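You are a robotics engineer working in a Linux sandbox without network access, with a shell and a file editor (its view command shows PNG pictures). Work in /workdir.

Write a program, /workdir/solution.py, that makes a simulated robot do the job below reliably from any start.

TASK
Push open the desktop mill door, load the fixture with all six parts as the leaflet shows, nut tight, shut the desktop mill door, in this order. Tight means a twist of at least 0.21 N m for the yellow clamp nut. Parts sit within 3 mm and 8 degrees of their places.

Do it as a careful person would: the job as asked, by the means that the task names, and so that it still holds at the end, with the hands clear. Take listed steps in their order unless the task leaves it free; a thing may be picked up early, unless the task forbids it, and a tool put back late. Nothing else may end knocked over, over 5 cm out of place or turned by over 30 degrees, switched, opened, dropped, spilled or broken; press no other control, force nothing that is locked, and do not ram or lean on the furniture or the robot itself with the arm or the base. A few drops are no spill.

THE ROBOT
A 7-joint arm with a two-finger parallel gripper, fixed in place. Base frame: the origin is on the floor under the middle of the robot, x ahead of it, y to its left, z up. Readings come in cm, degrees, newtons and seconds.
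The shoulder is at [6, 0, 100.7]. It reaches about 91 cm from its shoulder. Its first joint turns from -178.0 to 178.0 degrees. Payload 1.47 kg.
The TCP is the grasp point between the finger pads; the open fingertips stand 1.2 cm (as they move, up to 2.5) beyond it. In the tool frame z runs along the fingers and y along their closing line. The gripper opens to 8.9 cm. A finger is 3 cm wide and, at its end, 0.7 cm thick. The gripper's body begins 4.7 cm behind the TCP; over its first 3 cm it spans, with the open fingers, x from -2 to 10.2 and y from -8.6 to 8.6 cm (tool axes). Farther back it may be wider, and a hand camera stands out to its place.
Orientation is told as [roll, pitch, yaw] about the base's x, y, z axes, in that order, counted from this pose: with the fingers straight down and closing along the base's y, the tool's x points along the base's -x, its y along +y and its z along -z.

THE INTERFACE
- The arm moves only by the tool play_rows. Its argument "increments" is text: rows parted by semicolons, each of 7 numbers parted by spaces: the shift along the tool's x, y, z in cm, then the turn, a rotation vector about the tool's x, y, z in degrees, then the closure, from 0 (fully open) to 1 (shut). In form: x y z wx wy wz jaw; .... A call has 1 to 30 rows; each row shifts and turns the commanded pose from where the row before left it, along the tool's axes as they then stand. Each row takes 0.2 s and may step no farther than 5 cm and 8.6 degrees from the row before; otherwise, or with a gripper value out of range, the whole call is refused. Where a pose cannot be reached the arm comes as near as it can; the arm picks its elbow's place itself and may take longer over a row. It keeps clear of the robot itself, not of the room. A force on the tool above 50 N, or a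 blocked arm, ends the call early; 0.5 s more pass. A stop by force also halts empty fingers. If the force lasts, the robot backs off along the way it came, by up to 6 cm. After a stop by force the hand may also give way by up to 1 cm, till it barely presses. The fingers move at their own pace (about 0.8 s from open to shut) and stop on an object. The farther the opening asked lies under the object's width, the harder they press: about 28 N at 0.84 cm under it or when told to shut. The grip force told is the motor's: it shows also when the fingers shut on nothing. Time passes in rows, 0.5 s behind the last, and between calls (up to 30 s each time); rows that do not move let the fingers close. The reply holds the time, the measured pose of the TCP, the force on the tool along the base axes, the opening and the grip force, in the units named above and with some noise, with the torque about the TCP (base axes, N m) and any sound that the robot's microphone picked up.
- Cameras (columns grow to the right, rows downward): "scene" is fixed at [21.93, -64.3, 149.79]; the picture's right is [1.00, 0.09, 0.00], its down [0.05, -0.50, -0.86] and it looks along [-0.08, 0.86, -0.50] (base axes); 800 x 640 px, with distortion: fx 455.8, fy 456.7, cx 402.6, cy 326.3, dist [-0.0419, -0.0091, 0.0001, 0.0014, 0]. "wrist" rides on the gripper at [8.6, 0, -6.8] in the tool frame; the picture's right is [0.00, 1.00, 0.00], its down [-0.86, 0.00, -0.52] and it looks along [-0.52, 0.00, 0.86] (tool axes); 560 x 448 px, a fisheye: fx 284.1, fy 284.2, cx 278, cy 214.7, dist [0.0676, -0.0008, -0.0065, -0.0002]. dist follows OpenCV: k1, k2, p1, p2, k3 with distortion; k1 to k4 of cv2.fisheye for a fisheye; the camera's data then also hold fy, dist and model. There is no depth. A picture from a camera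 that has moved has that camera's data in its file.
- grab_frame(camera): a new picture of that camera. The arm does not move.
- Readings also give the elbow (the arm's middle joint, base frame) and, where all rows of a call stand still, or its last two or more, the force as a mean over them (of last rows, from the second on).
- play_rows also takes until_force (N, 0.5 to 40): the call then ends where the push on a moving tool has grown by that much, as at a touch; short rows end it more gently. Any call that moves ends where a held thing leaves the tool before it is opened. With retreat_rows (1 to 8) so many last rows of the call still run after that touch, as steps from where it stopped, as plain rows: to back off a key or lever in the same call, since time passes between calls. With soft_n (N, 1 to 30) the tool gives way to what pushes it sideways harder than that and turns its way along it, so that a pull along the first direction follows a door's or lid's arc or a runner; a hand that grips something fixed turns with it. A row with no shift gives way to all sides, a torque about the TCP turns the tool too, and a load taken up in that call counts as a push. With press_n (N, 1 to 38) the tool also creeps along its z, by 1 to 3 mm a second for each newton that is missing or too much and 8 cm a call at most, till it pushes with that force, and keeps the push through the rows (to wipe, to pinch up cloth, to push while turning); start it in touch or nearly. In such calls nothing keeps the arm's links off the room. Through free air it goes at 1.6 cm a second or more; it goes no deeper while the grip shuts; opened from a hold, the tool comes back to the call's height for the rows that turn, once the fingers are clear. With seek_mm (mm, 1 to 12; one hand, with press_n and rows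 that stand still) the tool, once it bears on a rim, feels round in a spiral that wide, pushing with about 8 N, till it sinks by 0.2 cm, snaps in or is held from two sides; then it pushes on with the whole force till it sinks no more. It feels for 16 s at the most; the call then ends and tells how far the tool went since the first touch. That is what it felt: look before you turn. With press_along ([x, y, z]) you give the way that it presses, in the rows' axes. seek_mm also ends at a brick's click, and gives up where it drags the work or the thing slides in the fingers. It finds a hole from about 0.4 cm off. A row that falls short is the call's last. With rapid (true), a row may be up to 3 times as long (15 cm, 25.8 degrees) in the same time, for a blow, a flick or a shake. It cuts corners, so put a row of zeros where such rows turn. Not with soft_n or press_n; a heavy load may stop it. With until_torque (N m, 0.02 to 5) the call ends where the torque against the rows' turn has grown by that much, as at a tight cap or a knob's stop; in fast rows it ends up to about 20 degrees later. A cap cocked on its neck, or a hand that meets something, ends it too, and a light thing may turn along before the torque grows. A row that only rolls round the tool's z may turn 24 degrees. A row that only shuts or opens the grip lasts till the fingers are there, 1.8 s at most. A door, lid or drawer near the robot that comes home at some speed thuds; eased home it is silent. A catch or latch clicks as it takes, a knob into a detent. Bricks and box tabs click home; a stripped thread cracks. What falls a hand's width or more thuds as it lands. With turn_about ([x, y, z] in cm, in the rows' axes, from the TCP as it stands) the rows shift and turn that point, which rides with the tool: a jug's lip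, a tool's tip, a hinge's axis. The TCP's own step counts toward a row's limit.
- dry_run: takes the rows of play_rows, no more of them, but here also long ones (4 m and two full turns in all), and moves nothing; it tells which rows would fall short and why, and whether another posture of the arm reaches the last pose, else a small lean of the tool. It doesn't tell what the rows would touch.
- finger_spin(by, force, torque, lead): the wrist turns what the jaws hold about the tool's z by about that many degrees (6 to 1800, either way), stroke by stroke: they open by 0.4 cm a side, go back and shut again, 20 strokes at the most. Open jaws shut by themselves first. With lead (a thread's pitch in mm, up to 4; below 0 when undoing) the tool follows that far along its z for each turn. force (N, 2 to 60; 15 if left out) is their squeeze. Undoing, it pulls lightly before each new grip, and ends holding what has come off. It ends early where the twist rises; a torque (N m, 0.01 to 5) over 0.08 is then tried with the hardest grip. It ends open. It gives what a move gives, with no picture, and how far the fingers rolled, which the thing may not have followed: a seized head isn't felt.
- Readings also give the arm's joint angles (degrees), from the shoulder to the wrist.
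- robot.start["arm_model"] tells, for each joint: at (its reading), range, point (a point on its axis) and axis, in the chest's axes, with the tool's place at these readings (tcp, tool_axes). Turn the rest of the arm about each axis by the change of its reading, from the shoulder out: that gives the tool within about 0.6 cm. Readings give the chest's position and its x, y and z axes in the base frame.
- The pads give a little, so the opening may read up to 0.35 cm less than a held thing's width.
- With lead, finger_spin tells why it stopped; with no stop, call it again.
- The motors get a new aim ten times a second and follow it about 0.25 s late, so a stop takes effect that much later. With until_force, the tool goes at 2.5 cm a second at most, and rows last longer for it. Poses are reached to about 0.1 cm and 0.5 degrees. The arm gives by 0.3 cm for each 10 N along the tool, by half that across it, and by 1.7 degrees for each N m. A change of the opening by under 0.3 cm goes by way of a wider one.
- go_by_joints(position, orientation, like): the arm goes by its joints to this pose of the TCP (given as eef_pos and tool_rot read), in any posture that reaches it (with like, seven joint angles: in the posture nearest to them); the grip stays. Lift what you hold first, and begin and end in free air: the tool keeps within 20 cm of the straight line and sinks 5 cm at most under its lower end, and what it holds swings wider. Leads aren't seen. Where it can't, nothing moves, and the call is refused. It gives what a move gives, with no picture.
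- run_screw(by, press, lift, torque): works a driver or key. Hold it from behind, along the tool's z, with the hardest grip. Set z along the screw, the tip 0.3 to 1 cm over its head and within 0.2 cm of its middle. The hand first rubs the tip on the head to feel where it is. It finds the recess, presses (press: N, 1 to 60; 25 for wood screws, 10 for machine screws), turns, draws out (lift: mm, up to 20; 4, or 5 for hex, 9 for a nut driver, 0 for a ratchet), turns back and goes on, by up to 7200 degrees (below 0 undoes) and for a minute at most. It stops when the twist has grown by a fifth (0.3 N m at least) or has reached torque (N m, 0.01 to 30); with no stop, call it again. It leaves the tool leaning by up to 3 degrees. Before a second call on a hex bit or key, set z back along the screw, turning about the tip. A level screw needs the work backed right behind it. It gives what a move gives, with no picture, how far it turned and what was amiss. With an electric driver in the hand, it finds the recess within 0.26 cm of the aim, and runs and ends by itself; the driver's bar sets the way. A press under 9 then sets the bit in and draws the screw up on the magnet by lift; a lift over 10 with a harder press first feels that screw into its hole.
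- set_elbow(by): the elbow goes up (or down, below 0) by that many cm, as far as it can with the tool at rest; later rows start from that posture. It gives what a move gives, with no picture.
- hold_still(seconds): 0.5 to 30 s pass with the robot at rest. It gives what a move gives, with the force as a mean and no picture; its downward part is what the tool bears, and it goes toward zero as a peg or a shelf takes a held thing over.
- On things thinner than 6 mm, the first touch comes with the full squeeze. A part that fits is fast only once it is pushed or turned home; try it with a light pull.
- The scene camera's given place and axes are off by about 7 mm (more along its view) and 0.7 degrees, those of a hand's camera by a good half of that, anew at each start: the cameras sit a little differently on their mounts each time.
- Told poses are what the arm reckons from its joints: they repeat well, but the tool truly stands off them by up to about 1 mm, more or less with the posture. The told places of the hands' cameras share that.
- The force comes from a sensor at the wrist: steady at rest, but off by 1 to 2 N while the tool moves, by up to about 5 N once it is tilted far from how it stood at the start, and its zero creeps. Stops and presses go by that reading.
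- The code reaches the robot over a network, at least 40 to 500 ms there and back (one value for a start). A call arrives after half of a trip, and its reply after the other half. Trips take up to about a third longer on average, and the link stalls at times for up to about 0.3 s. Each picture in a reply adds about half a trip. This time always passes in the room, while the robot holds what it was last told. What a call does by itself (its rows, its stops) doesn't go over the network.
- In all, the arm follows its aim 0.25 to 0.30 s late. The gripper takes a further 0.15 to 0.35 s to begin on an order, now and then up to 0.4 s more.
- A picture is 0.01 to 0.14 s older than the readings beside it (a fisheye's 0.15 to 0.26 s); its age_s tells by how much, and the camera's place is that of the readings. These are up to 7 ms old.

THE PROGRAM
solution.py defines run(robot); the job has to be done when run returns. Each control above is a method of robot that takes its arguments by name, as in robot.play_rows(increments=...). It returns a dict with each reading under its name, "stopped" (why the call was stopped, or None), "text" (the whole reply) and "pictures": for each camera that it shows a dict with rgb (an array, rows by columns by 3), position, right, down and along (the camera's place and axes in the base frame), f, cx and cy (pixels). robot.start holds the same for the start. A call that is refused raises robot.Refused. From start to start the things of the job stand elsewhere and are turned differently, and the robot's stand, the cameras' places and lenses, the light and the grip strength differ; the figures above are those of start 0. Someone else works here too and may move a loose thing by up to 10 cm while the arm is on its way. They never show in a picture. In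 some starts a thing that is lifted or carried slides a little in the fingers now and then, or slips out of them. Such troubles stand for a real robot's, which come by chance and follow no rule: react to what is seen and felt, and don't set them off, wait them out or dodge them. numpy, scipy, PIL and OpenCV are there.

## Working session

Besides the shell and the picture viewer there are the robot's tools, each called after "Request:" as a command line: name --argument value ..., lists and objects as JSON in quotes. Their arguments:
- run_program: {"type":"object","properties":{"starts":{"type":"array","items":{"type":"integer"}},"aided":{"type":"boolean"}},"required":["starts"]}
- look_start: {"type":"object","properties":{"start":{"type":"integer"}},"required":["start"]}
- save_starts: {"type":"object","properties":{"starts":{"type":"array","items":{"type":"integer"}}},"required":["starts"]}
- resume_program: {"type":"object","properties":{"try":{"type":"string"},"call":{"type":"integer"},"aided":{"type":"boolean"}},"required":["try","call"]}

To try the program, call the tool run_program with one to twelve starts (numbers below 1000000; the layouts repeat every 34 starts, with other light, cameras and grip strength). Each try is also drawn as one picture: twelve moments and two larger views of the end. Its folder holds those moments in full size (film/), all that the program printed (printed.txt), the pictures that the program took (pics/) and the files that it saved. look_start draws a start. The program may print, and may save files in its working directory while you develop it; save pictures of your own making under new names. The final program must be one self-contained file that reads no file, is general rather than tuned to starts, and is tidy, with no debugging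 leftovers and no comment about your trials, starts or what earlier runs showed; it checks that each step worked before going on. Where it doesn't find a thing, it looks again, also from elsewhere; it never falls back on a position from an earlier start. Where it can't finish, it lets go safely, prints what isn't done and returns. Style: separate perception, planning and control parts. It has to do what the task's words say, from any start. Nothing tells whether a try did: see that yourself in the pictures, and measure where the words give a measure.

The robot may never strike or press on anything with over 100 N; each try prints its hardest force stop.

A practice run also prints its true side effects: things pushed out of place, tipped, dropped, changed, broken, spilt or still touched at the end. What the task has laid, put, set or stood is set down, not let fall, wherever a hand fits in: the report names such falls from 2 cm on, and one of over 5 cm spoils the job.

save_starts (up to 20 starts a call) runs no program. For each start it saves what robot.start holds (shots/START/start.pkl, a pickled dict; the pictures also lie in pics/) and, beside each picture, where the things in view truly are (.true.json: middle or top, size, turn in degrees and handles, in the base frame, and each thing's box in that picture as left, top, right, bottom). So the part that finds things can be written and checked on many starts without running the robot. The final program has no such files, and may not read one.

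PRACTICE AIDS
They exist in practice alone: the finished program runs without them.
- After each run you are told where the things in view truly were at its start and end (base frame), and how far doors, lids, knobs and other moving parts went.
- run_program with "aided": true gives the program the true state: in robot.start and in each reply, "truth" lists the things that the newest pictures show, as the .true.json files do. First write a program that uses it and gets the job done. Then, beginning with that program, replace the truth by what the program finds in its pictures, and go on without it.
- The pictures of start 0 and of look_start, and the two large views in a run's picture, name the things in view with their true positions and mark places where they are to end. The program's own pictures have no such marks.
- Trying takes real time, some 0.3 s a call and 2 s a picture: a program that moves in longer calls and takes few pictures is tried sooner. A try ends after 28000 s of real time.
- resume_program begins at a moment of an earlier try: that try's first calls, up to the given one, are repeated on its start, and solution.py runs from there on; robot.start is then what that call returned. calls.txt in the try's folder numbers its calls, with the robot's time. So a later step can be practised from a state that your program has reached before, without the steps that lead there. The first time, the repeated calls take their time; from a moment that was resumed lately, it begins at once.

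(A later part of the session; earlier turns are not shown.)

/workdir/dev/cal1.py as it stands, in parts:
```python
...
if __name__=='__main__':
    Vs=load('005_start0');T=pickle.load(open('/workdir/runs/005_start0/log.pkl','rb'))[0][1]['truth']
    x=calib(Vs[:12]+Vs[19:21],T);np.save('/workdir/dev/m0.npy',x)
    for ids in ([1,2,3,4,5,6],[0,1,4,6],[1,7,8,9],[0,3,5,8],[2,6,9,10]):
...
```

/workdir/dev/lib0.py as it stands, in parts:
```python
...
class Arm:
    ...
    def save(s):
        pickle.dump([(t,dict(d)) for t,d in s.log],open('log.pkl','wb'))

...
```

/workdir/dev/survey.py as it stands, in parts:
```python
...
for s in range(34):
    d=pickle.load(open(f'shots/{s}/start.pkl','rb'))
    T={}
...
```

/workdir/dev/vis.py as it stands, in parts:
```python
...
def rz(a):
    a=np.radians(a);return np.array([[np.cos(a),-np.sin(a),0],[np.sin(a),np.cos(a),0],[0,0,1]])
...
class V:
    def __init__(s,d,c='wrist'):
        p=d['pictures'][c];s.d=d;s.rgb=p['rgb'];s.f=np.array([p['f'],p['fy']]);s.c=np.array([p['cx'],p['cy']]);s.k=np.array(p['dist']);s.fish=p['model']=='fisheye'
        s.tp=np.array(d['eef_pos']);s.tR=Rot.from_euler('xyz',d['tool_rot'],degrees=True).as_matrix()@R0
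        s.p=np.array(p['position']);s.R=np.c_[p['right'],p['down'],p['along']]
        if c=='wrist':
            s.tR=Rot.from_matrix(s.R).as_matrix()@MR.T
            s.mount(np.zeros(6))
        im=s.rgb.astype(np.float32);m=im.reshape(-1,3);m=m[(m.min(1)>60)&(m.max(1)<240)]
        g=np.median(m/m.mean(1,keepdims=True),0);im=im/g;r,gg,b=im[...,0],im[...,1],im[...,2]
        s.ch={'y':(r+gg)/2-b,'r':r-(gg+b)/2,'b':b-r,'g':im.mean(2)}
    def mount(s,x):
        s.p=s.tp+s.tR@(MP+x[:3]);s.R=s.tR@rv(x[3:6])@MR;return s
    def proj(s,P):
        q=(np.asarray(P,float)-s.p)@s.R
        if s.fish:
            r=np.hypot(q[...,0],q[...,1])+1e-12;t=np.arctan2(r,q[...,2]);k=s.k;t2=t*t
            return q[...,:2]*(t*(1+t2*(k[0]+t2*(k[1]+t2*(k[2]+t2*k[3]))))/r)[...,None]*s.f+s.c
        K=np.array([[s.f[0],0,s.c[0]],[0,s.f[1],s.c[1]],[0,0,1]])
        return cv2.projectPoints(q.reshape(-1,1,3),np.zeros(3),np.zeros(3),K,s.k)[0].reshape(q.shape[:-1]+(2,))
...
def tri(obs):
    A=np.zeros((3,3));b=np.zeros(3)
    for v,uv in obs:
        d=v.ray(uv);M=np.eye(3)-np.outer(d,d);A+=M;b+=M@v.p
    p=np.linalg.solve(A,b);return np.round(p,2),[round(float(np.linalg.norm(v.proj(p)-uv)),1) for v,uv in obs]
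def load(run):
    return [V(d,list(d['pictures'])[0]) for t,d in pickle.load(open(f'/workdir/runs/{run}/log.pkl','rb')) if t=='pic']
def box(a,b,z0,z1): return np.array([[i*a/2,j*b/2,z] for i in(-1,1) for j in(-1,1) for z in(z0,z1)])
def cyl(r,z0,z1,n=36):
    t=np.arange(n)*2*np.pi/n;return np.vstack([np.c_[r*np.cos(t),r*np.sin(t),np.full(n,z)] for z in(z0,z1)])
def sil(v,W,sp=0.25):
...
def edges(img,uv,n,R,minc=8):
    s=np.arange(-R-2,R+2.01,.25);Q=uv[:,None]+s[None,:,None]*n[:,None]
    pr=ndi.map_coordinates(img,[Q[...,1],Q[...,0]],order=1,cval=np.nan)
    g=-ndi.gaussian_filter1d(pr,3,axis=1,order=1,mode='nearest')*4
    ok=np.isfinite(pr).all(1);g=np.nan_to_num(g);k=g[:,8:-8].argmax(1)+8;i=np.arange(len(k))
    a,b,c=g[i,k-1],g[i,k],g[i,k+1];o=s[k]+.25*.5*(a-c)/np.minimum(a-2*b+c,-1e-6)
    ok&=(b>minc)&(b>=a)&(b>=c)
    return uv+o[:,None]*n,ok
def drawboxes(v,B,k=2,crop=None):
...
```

Request:
run_program --starts '[6]' --aided true

```text
start 6: the program ran to its end; ended at 85 s after 50 calls; force stops 0; side effects: none; picture: runs/010_start6/film.png
truly, at the start (base frame, cm): desktop mill door middle [49.5, -48.2, 91.0], slid to 0.0 (shut 0.0, open 31.0); red stop pin middle [11.0, -55.1, 75.6], turned 139.0 degrees; red stop pin middle [32.2, -32.1, 75.6], turned -148.0 degrees; brass blank middle [11.1, -41.0, 74.9], turned 111.0 degrees; brass blank middle [2.2, -51.5, 74.9], turned 83.0 degrees; blue clamp bar middle [27.0, -45.7, 74.6], turned -150.0 degrees; yellow clamp nut middle [5.5, -32.7, 74.9], turned 82.0 degrees
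truly, at the end (base frame, cm): desktop mill door middle [49.5, -48.2, 91.0], slid to 0.0 (shut 0.0, open 31.0); red stop pin middle [11.0, -55.1, 75.6], turned 139.0 degrees; red stop pin middle [32.2, -32.1, 75.6], turned -148.0 degrees; brass blank middle [11.1, -41.0, 74.9], turned 111.0 degrees; brass blank middle [2.2, -51.5, 74.9], turned 83.0 degrees; blue clamp bar middle [27.0, -45.7, 74.6], turned -150.0 degrees; yellow clamp nut middle [5.5, -32.7, 74.9], turned 82.0 degrees; stop pin holder middle [22.5, -38.0, 74.8], turned 180.0 degrees; leaflet middle [8.4, -81.3, 87.3], turned -167.0 degrees
truly, parts that move: desktop mill door slides from 0 (shut) to 310 (open) mm: 0 at the start, 0 to 0 on the way, 0 at the end
start t 0.0 [38.79, -5.69, 112.24] [0.0, 0.0, -0.1] F [0.0, 0.0, 0.0] T [0.0, 0.0, 0.0] o 8.88 0.1
```

```bash
cd /workdir; export OMP_NUM_THREADS=1 OPENBLAS_NUM_THREADS=1; cat > dev/hand.py <<'E'
import sys;sys.path.insert(0,'dev')
from vis import *
def tip(w): return 1.2+np.sqrt(5.5**2-(3.5465-(8.88-w)/2)**2)-4.204
def hb(w):
    t=tip(w);h=w/2;B=[]
    for s in(1,-1):
        for x,y0,y1,z0,z1 in((1.5,h,h+.7,t-2,t),(1.5,h,h+1.3,t-4.2,t-2),(1.5,h,h+2.,t-6.6,t-4.2),(.8,h,h+4.2,t-8.6,t-5.6)):
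            B.append((-x,x,s*y0,s*y1,z0,z1))
    B+=[(-2.2,2.2,-5,5,-8,-5),(-3.75,3.75,-5,5,-15,-8),(-6.2,-3,-2.6,2.6,-13.4,-8.7),(8.2,11.7,-1.5,1.5,-10.7,-7.1),(-4.5,4.5,-4.5,4.5,-28,-18)]
    return B
Vs=load('010_start6');out=[]
for v in Vs[:5]:
    c=v.proj(v.tp-10*v.tR[:,2]);print(c,np.linalg.norm(v.tp-v.p))
    v.p=v.tR.T@(v.p-v.tp);v.R=v.tR.T@v.R
    out.append(drawboxes(v,hb(v.d['opening']),.7))
out.append(out[0]*0)
cv2.imwrite('dev/a.png',np.vstack([np.hstack(out[:3]),np.hstack(out[3:])]))
E
python3 dev/hand.py
```

```text
[300.9949826  152.33861817] 33.74421135543102
[299.34090813 153.30129167] 33.67669372132603
[300.07306195 152.01144714] 33.684537995941106
[311.23003818 211.18751047] 33.75293320587116
[307.12455906 197.45244934] 33.65083208480883
```

View /workdir/dev/a.png

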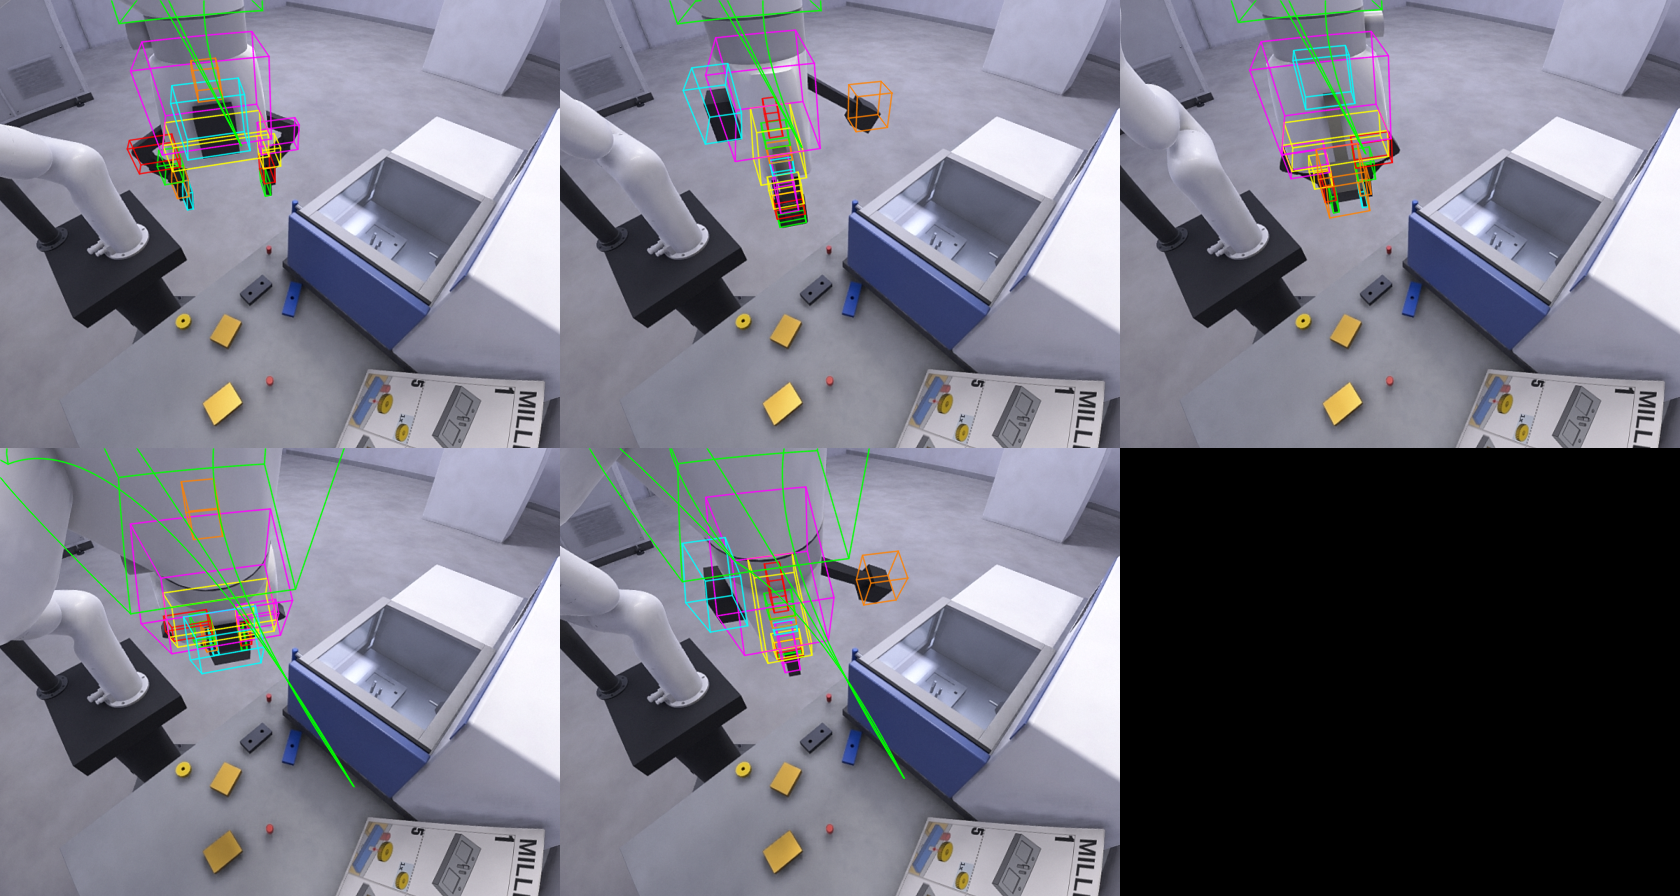

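```bash
cd /workdir; export OMP_NUM_THREADS=1 OPENBLAS_NUM_THREADS=1; python3 - <<'E'
import sys;sys.path.insert(0,'dev')
from vis import *
Vs=load('010_start6');out=[]
for i,ax,off in ((0,1,0),(1,0,0),(2,1,0),(2,1,9.9)):
    v=Vs[i];k=17
    gz,ga=np.mgrid[-22:4:1/k,-11:13:1/k];P=np.zeros(gz.shape+(3,));P[...,2]=gz;P[...,ax]=ga;P[...,1-ax]=off
    uv=v.proj(P@v.tR.T+v.tp).astype(np.float32);im=cv2.remap(v.rgb[:,:,::-1].copy(),uv[...,0],uv[...,1],cv2.INTER_CUBIC)
    im=(255*(im/255.)**.6).astype(np.uint8)
    for z in range(-22,4,2):
        cv2.putText(im,str(z),(0,int((z+22)*k)+4),0,.35,(0,0,255))
        for a in range(-10,13,2):cv2.circle(im,(int((a+11)*k),int((z+22)*k)),2 if a==0 else 1,(0,0,255),-1)
    out.append(im)
cv2.imwrite('dev/a.png',np.hstack(out))
E
cat > dev/cal2.py <<'E'
import sys;sys.path.insert(0,'/workdir/dev')
from vis import *
def tip(w): return 1.2+np.sqrt(5.5**2-(3.5465-(8.88-w)/2)**2)-4.204
def fsegs(w,f):
    t=tip(w)+f[0];h=w/2;S=[]
    for s in (1,-1):
        S.append(((1.5,s*(h+.28),t),(1.5,s*(h+.55),t),(0,0,1)))
        S.append(((1.5,s*(h+f[1]),t-.25),(1.5,s*(h+f[1]),t-1.4),(0,s,0)))
        if w>2:
            S.append(((1.0,s*(h+f[4]),t-f[2]),(-1.0,s*(h+f[4]),t-f[2]),(0,-s,1)))
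            S.append(((-f[3],s*(h+f[4]),t-.6),(-f[3],s*(h+f[4]),t-3),(-1,-s,0)))
    P=np.vstack([np.linspace(a,b,6) for a,b,n in S]);D=np.repeat([np.subtract(b,a) for a,b,n in S],6,0);N=np.repeat([n for a,b,n in S],6,0)
    return P,D,N
def calib(Vs,T,FV):
    objs=[t for t in T if t['name'].split()[-1] in('pin','blank','bar','nut')]
    x0=np.r_[np.zeros(6),74, .7,1.2,3.2, 1.6,.6,1.8, 4.4,6,1.8,8.4,2.8,1.2,0,0,np.ravel([[*t['centre'][:2],t['yaw']] for t in objs]),0,.66,.1,1.4,0]
    def verts(x,i):
        n=objs[i]['name'].split()[-1];o=x[21+3*i:24+3*i]
        M={'pin':lambda:cyl(*x[7:10],24),'nut':lambda:cyl(*x[10:13]),'blank':lambda:box(x[13],x[14],1.8-x[15],x[15]),'bar':lambda:box(x[16],x[17],1.2-x[18],x[18])}[n]()
        return M@rz(o[2]).T+[o[0],o[1],x[6]]
    sig=np.r_[[.5]*3,[.5]*3,.5,.1,.1,.1,.1,.1,.02,[.1,.1,.05]*2,.3,1e-4,[.5,.5,5]*len(objs),[.3]*5]
    x=x0.copy()
    for R in (12,6,3,2,2):
        ob=[];fo=[]
        for v in Vs:
            v.mount(x)
            for i,t in enumerate(objs):
                W=verts(x,i)
                if ((W-v.p)@v.R[:,2]).min()<2:continue
                I,J,Tt,uv,n=sil(v,W);c=v.ch[{'pin':'r','bar':'b'}.get(t['name'].split()[-1],'y')]
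                e,ok=edges(c/(v.ch['g']+20),uv,n,R,.08)
                e,ok2=edges(c,e,n,1.25,5);ok&=ok2
                ok&=ndi.map_coordinates(v.ch['g'],(e+3*n).T[::-1],order=0)>50
                if ok.mean()>.6:ob.append((v,i,I[ok],J[ok],Tt[ok],e[ok],n[ok]))
        if R<=6:
          for v in FV:
            v.mount(x);P,D,N=fsegs(v.d['opening'],x[-5:]);W=lambda P:v.proj(P@v.tR.T+v.tp);uv=W(P);t=W(P+1e-3*D)-uv;t/=np.linalg.norm(t,axis=1)[:,None];n=np.c_[t[:,1],-t[:,0]];n*=np.sign(((W(P+1e-3*N)-uv)*n).sum(1))[:,None]
            e,ok=edges(-v.ch['g'],uv,n,R);fo.append((v,ok,e[ok],n[ok]))
        def res(x,split=False):
            W=[verts(x,i) for i in range(len(objs))];[v.mount(x) for v in Vs+FV]
            r=[((v.proj(W[i][I]*(1-Tt)+W[i][J]*Tt)-e)*n).sum(1)+x[19] for v,i,I,J,Tt,e,n in ob]
            q=[3*((v.proj(fsegs(v.d['opening'],x[-5:])[0][ok]@v.tR.T+v.tp)-e)*n).sum(1) for v,ok,e,n in fo]
            return (r,q) if split else np.r_[np.concatenate(r+q),(x-x0)/sig]
        x=least_squares(res,x,loss='soft_l1',f_scale=.5,max_nfev=12,x_scale=sig).x
    np.set_printoptions(precision=3,suppress=True,linewidth=160)
    r,q=res(x,True)
    print('mount',x[:6],'table',x[6].round(3),'rms',np.concatenate(r).std().round(3),[(len(a),(a/3).std().round(2)) for a in q])
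    print('dims',x[7:20],'finger',x[-5:]);print((x-x0)[21:-5].reshape(-1,3).T[:2])
    return x
Vs=load('005_start0');T=pickle.load(open('/workdir/runs/005_start0/log.pkl','rb'))[0][1]['truth']
np.save('dev/m0.npy',calib(Vs[:12]+Vs[19:21],T,[Vs[i] for i in(11,13,15,18)]))
Vs=load('010_start6')[5:];T=pickle.load(open('/workdir/runs/010_start6/log.pkl','rb'))[0][1]['truth']
np.save('dev/m6.npy',calib(Vs[:10],T,Vs[9:]))
E
python3 dev/cal2.py
```

```text
mount [ 0.705 -0.159 -0.656  0.132  0.262 -0.569] table 74.013 rms 0.475 [(47, np.float64(0.34)), (48, np.float64(0.12)), (48, np.float64(0.17)), (12, np.float64(0.07))]
dims [ 0.701  1.148  3.154  1.624  0.554  1.79   4.42   6.009  1.753  8.402  2.799  1.22  -0.503] finger [-0.108  0.726 -0.016  1.445  0.004]
[[-0.005  0.034  0.003 -0.038  0.002  0.048]
 [-0.04  -0.04   0.028 -0.037  0.019 -0.037]]
mount [-0.456 -0.227  0.119 -0.148  0.265 -0.203] table 74.042 rms 0.554 [(48, np.float64(0.31)), (47, np.float64(0.17)), (48, np.float64(0.23)), (12, np.float64(0.06))]
dims [ 0.692  1.178  3.157  1.619  0.569  1.799  4.356  5.965  1.789  8.386  2.748  1.248 -0.376] finger [-0.167  0.731 -0.015  1.452 -0.002]
[[-0.002 -0.011 -0.03  -0.031  0.021 -0.032]
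 [ 0.017 -0.097 -0.018 -0.051 -0.093 -0.043]]
```

View /workdir/dev/a.png

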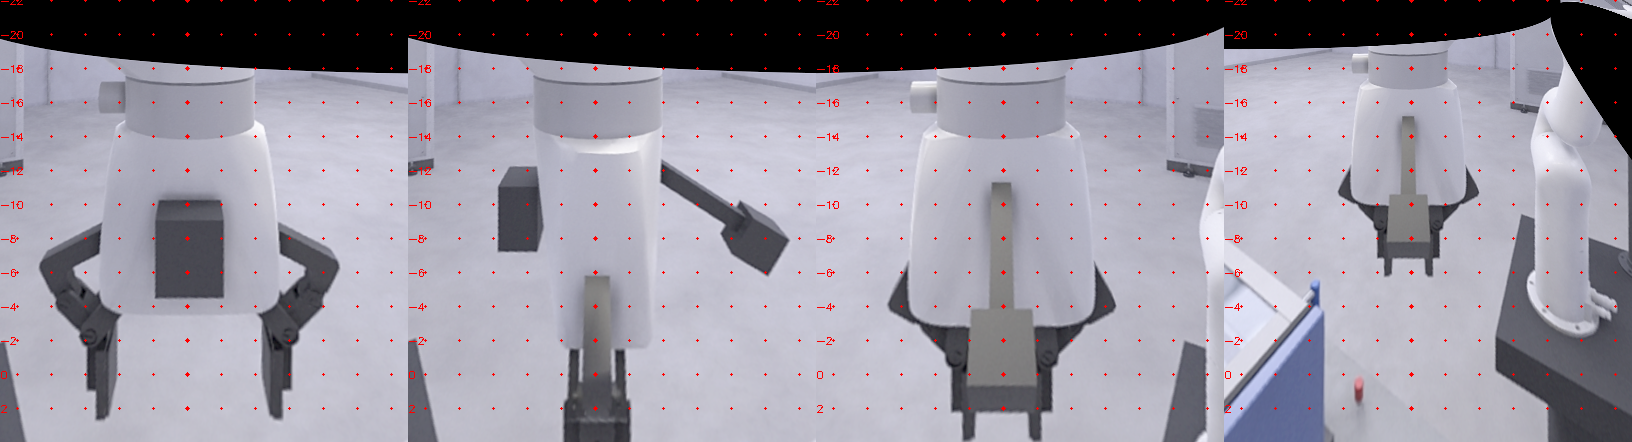

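```bash
cd /workdir; export OMP_NUM_THREADS=1 OPENBLAS_NUM_THREADS=1; sed -i 's/t=tip(w)+f\[0\];h=w\/2;S=\[\]/t=tip(w)+f[0]+(f[2] if w>8 else 0);h=w\/2+(f[4] if w>8 else 0);S=[];f=[f[0],f[1],0,f[3],0]/' dev/cal2.py; cat >> dev/cal2.py <<'E'
x=np.load('dev/m6.npy');out=[]
for v in Vs[9:12]:
    v.mount(x);P,D,N=fsegs(v.d['opening'],x[-5:]);uv=v.proj(P@v.tR.T+v.tp)[:24];c=uv.mean(0);k=6
    M=np.array([[k,0,-(c[0]-35)*k],[0,k,-(c[1]-35)*k]]);im=cv2.warpAffine(v.rgb[:,:,::-1].copy(),M,(420,600),flags=cv2.INTER_CUBIC);im=(255*(im/255.)**.6).astype(np.uint8)
    for p in uv:cv2.circle(im,tuple(np.round(M@[*p,1]).astype(int)),1,(0,0,255),-1)
    out.append(im)
cv2.imwrite('dev/a.png',np.hstack(out))
E
python3 dev/cal2.py | grep -E "mount|dims"
```

```text
mount [ 0.717 -0.159 -0.654  0.132  0.243 -0.566] table 74.01 rms 0.471 [(46, np.float64(0.3)), (48, np.float64(0.11)), (48, np.float64(0.18)), (12, np.float64(0.07))]
dims [ 0.701  1.145  3.148  1.623  0.554  1.789  4.419  6.009  1.753  8.402  2.797  1.22  -0.495] finger [-0.098  0.729  0.006  1.441  0.013]
mount [-0.419 -0.225  0.131 -0.153  0.193 -0.188] table 74.013 rms 0.575 [(48, np.float64(0.19)), (47, np.float64(0.16)), (48, np.float64(0.27)), (12, np.float64(0.07))]
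dims [ 0.69   1.179  3.157  1.618  0.572  1.799  4.35   5.958  1.794  8.391  2.747  1.247 -0.33 ] finger [-0.131  0.742  0.003  1.461  0.022]
```

View /workdir/dev/a.png

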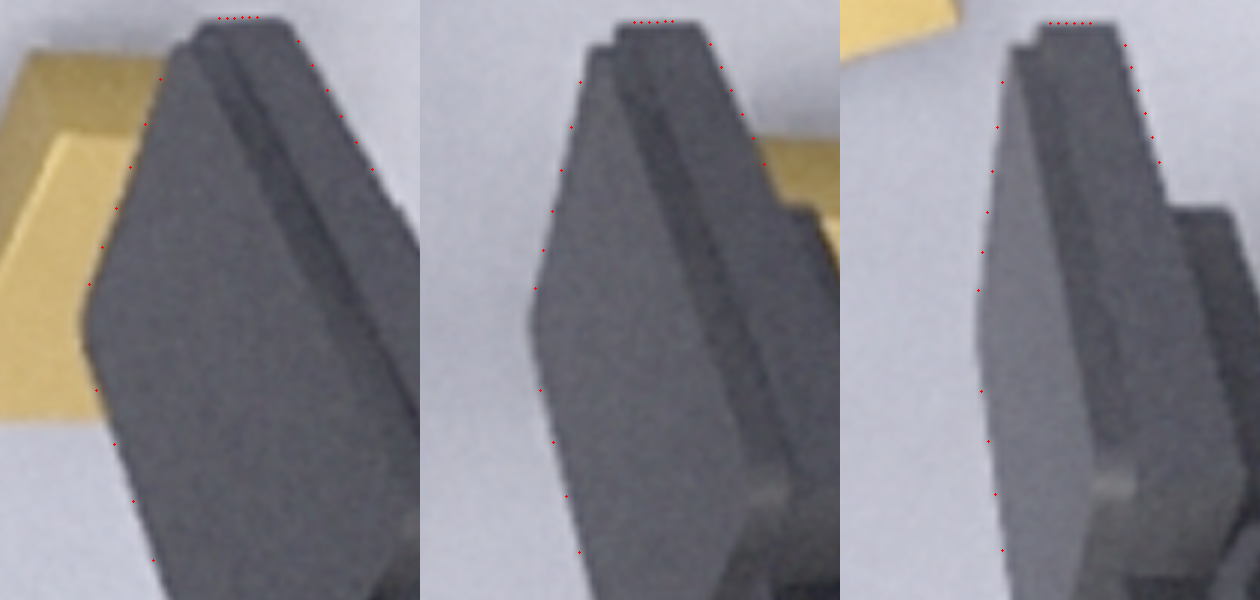

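```bash
cd /workdir; export OMP_NUM_THREADS=1 OPENBLAS_NUM_THREADS=1; python3 - <<'E'
import sys;sys.path.insert(0,'dev')
from vis import *
Vs=load('005_start0');x=np.load('dev/m0.npy');[v.mount(x) for v in Vs]
d0=pickle.load(open('shots/0/start.pkl','rb'));s0=V(d0).mount(x);sc=V(d0,'scene')
A=tri([(Vs[1],(338,322)),(Vs[2],(331,283)),(Vs[7],(421,33)),(s0,(221,246)),(Vs[19],(215,299))]);print(A)
B=tri([(Vs[1],(66,298)),(Vs[2],(36,258)),(Vs[7],(512,336)),(s0,(30,231)),(Vs[19],(44,278)),(Vs[20],(46,251))]);print(B)
A,B=A[0],B[0];c=(A+B)/2;ey=(A-B)/np.linalg.norm(A-B);ex=np.cross(ey,[0,0,1]);print(c,np.linalg.norm(A-B),np.degrees(np.arctan2(ex[1],ex[0])))
out=[]
for v,ang in ((Vs[0],60),(Vs[0],63),(sc,62)):
    up=ex*np.cos(np.radians(ang))+np.array([0,0,1])*np.sin(np.radians(ang));k=11
    gu,gy=np.mgrid[33:-2:-1/k,24:-24:-1/k];uv=v.proj(c+gu[...,None]*up+gy[...,None]*ey).astype(np.float32)
    im=cv2.remap(v.rgb[:,:,::-1].copy(),uv[...,0],uv[...,1],cv2.INTER_CUBIC)
    for u in range(0,31,5):
        for y in range(-20,21,5):cv2.circle(im,(int((24-y)*k),int((33-u)*k)),2,(0,200,0),-1)
    out.append(im)
# stripe
o2=[]
for v in (Vs[21],):
    k=22;gz,gy=np.mgrid[108:92:-1/k,100:28:-1/k];uv=v.proj(np.stack([gz*0+58.8,gy,gz],-1)).astype(np.float32)
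    im=cv2.remap(v.rgb[:,:,::-1].copy(),uv[...,0],uv[...,1],cv2.INTER_CUBIC)
    for z in range(94,108,2):
        for y in range(30,100,5):cv2.circle(im,(int((100-y)*k),int((108-z)*k)),2,(0,200,0),-1)
cv2.imwrite('dev/a.png',np.vstack([np.hstack(out),im]))
ims=[]
for s in range(12,34):
    d=pickle.load(open(f'shots/{s}/start.pkl','rb'));im=cv2.resize(d['pictures']['scene']['rgb'][:,:,::-1],(300,240),interpolation=cv2.INTER_AREA).copy();cv2.putText(im,str(s),(5,20),0,0.7,(0,255,0),2);ims.append(im)
ims+=[im*0]*2
cv2.imwrite('dev/b.png',np.vstack([np.hstack(ims[i*6:i*6+6]) for i in range(4)]))
E
```

```text
(array([61.32, 24.51, 74.13]), [0.7, 1.7, 1.6, 0.4, 0.9])
(array([ 58.97, -17.45,  74.65]), [0.7, 1.6, 0.9, 0.7, 0.6, 0.1])
[60.145  3.53  74.39 ] 42.02897215017279 -3.2055426229682595
```

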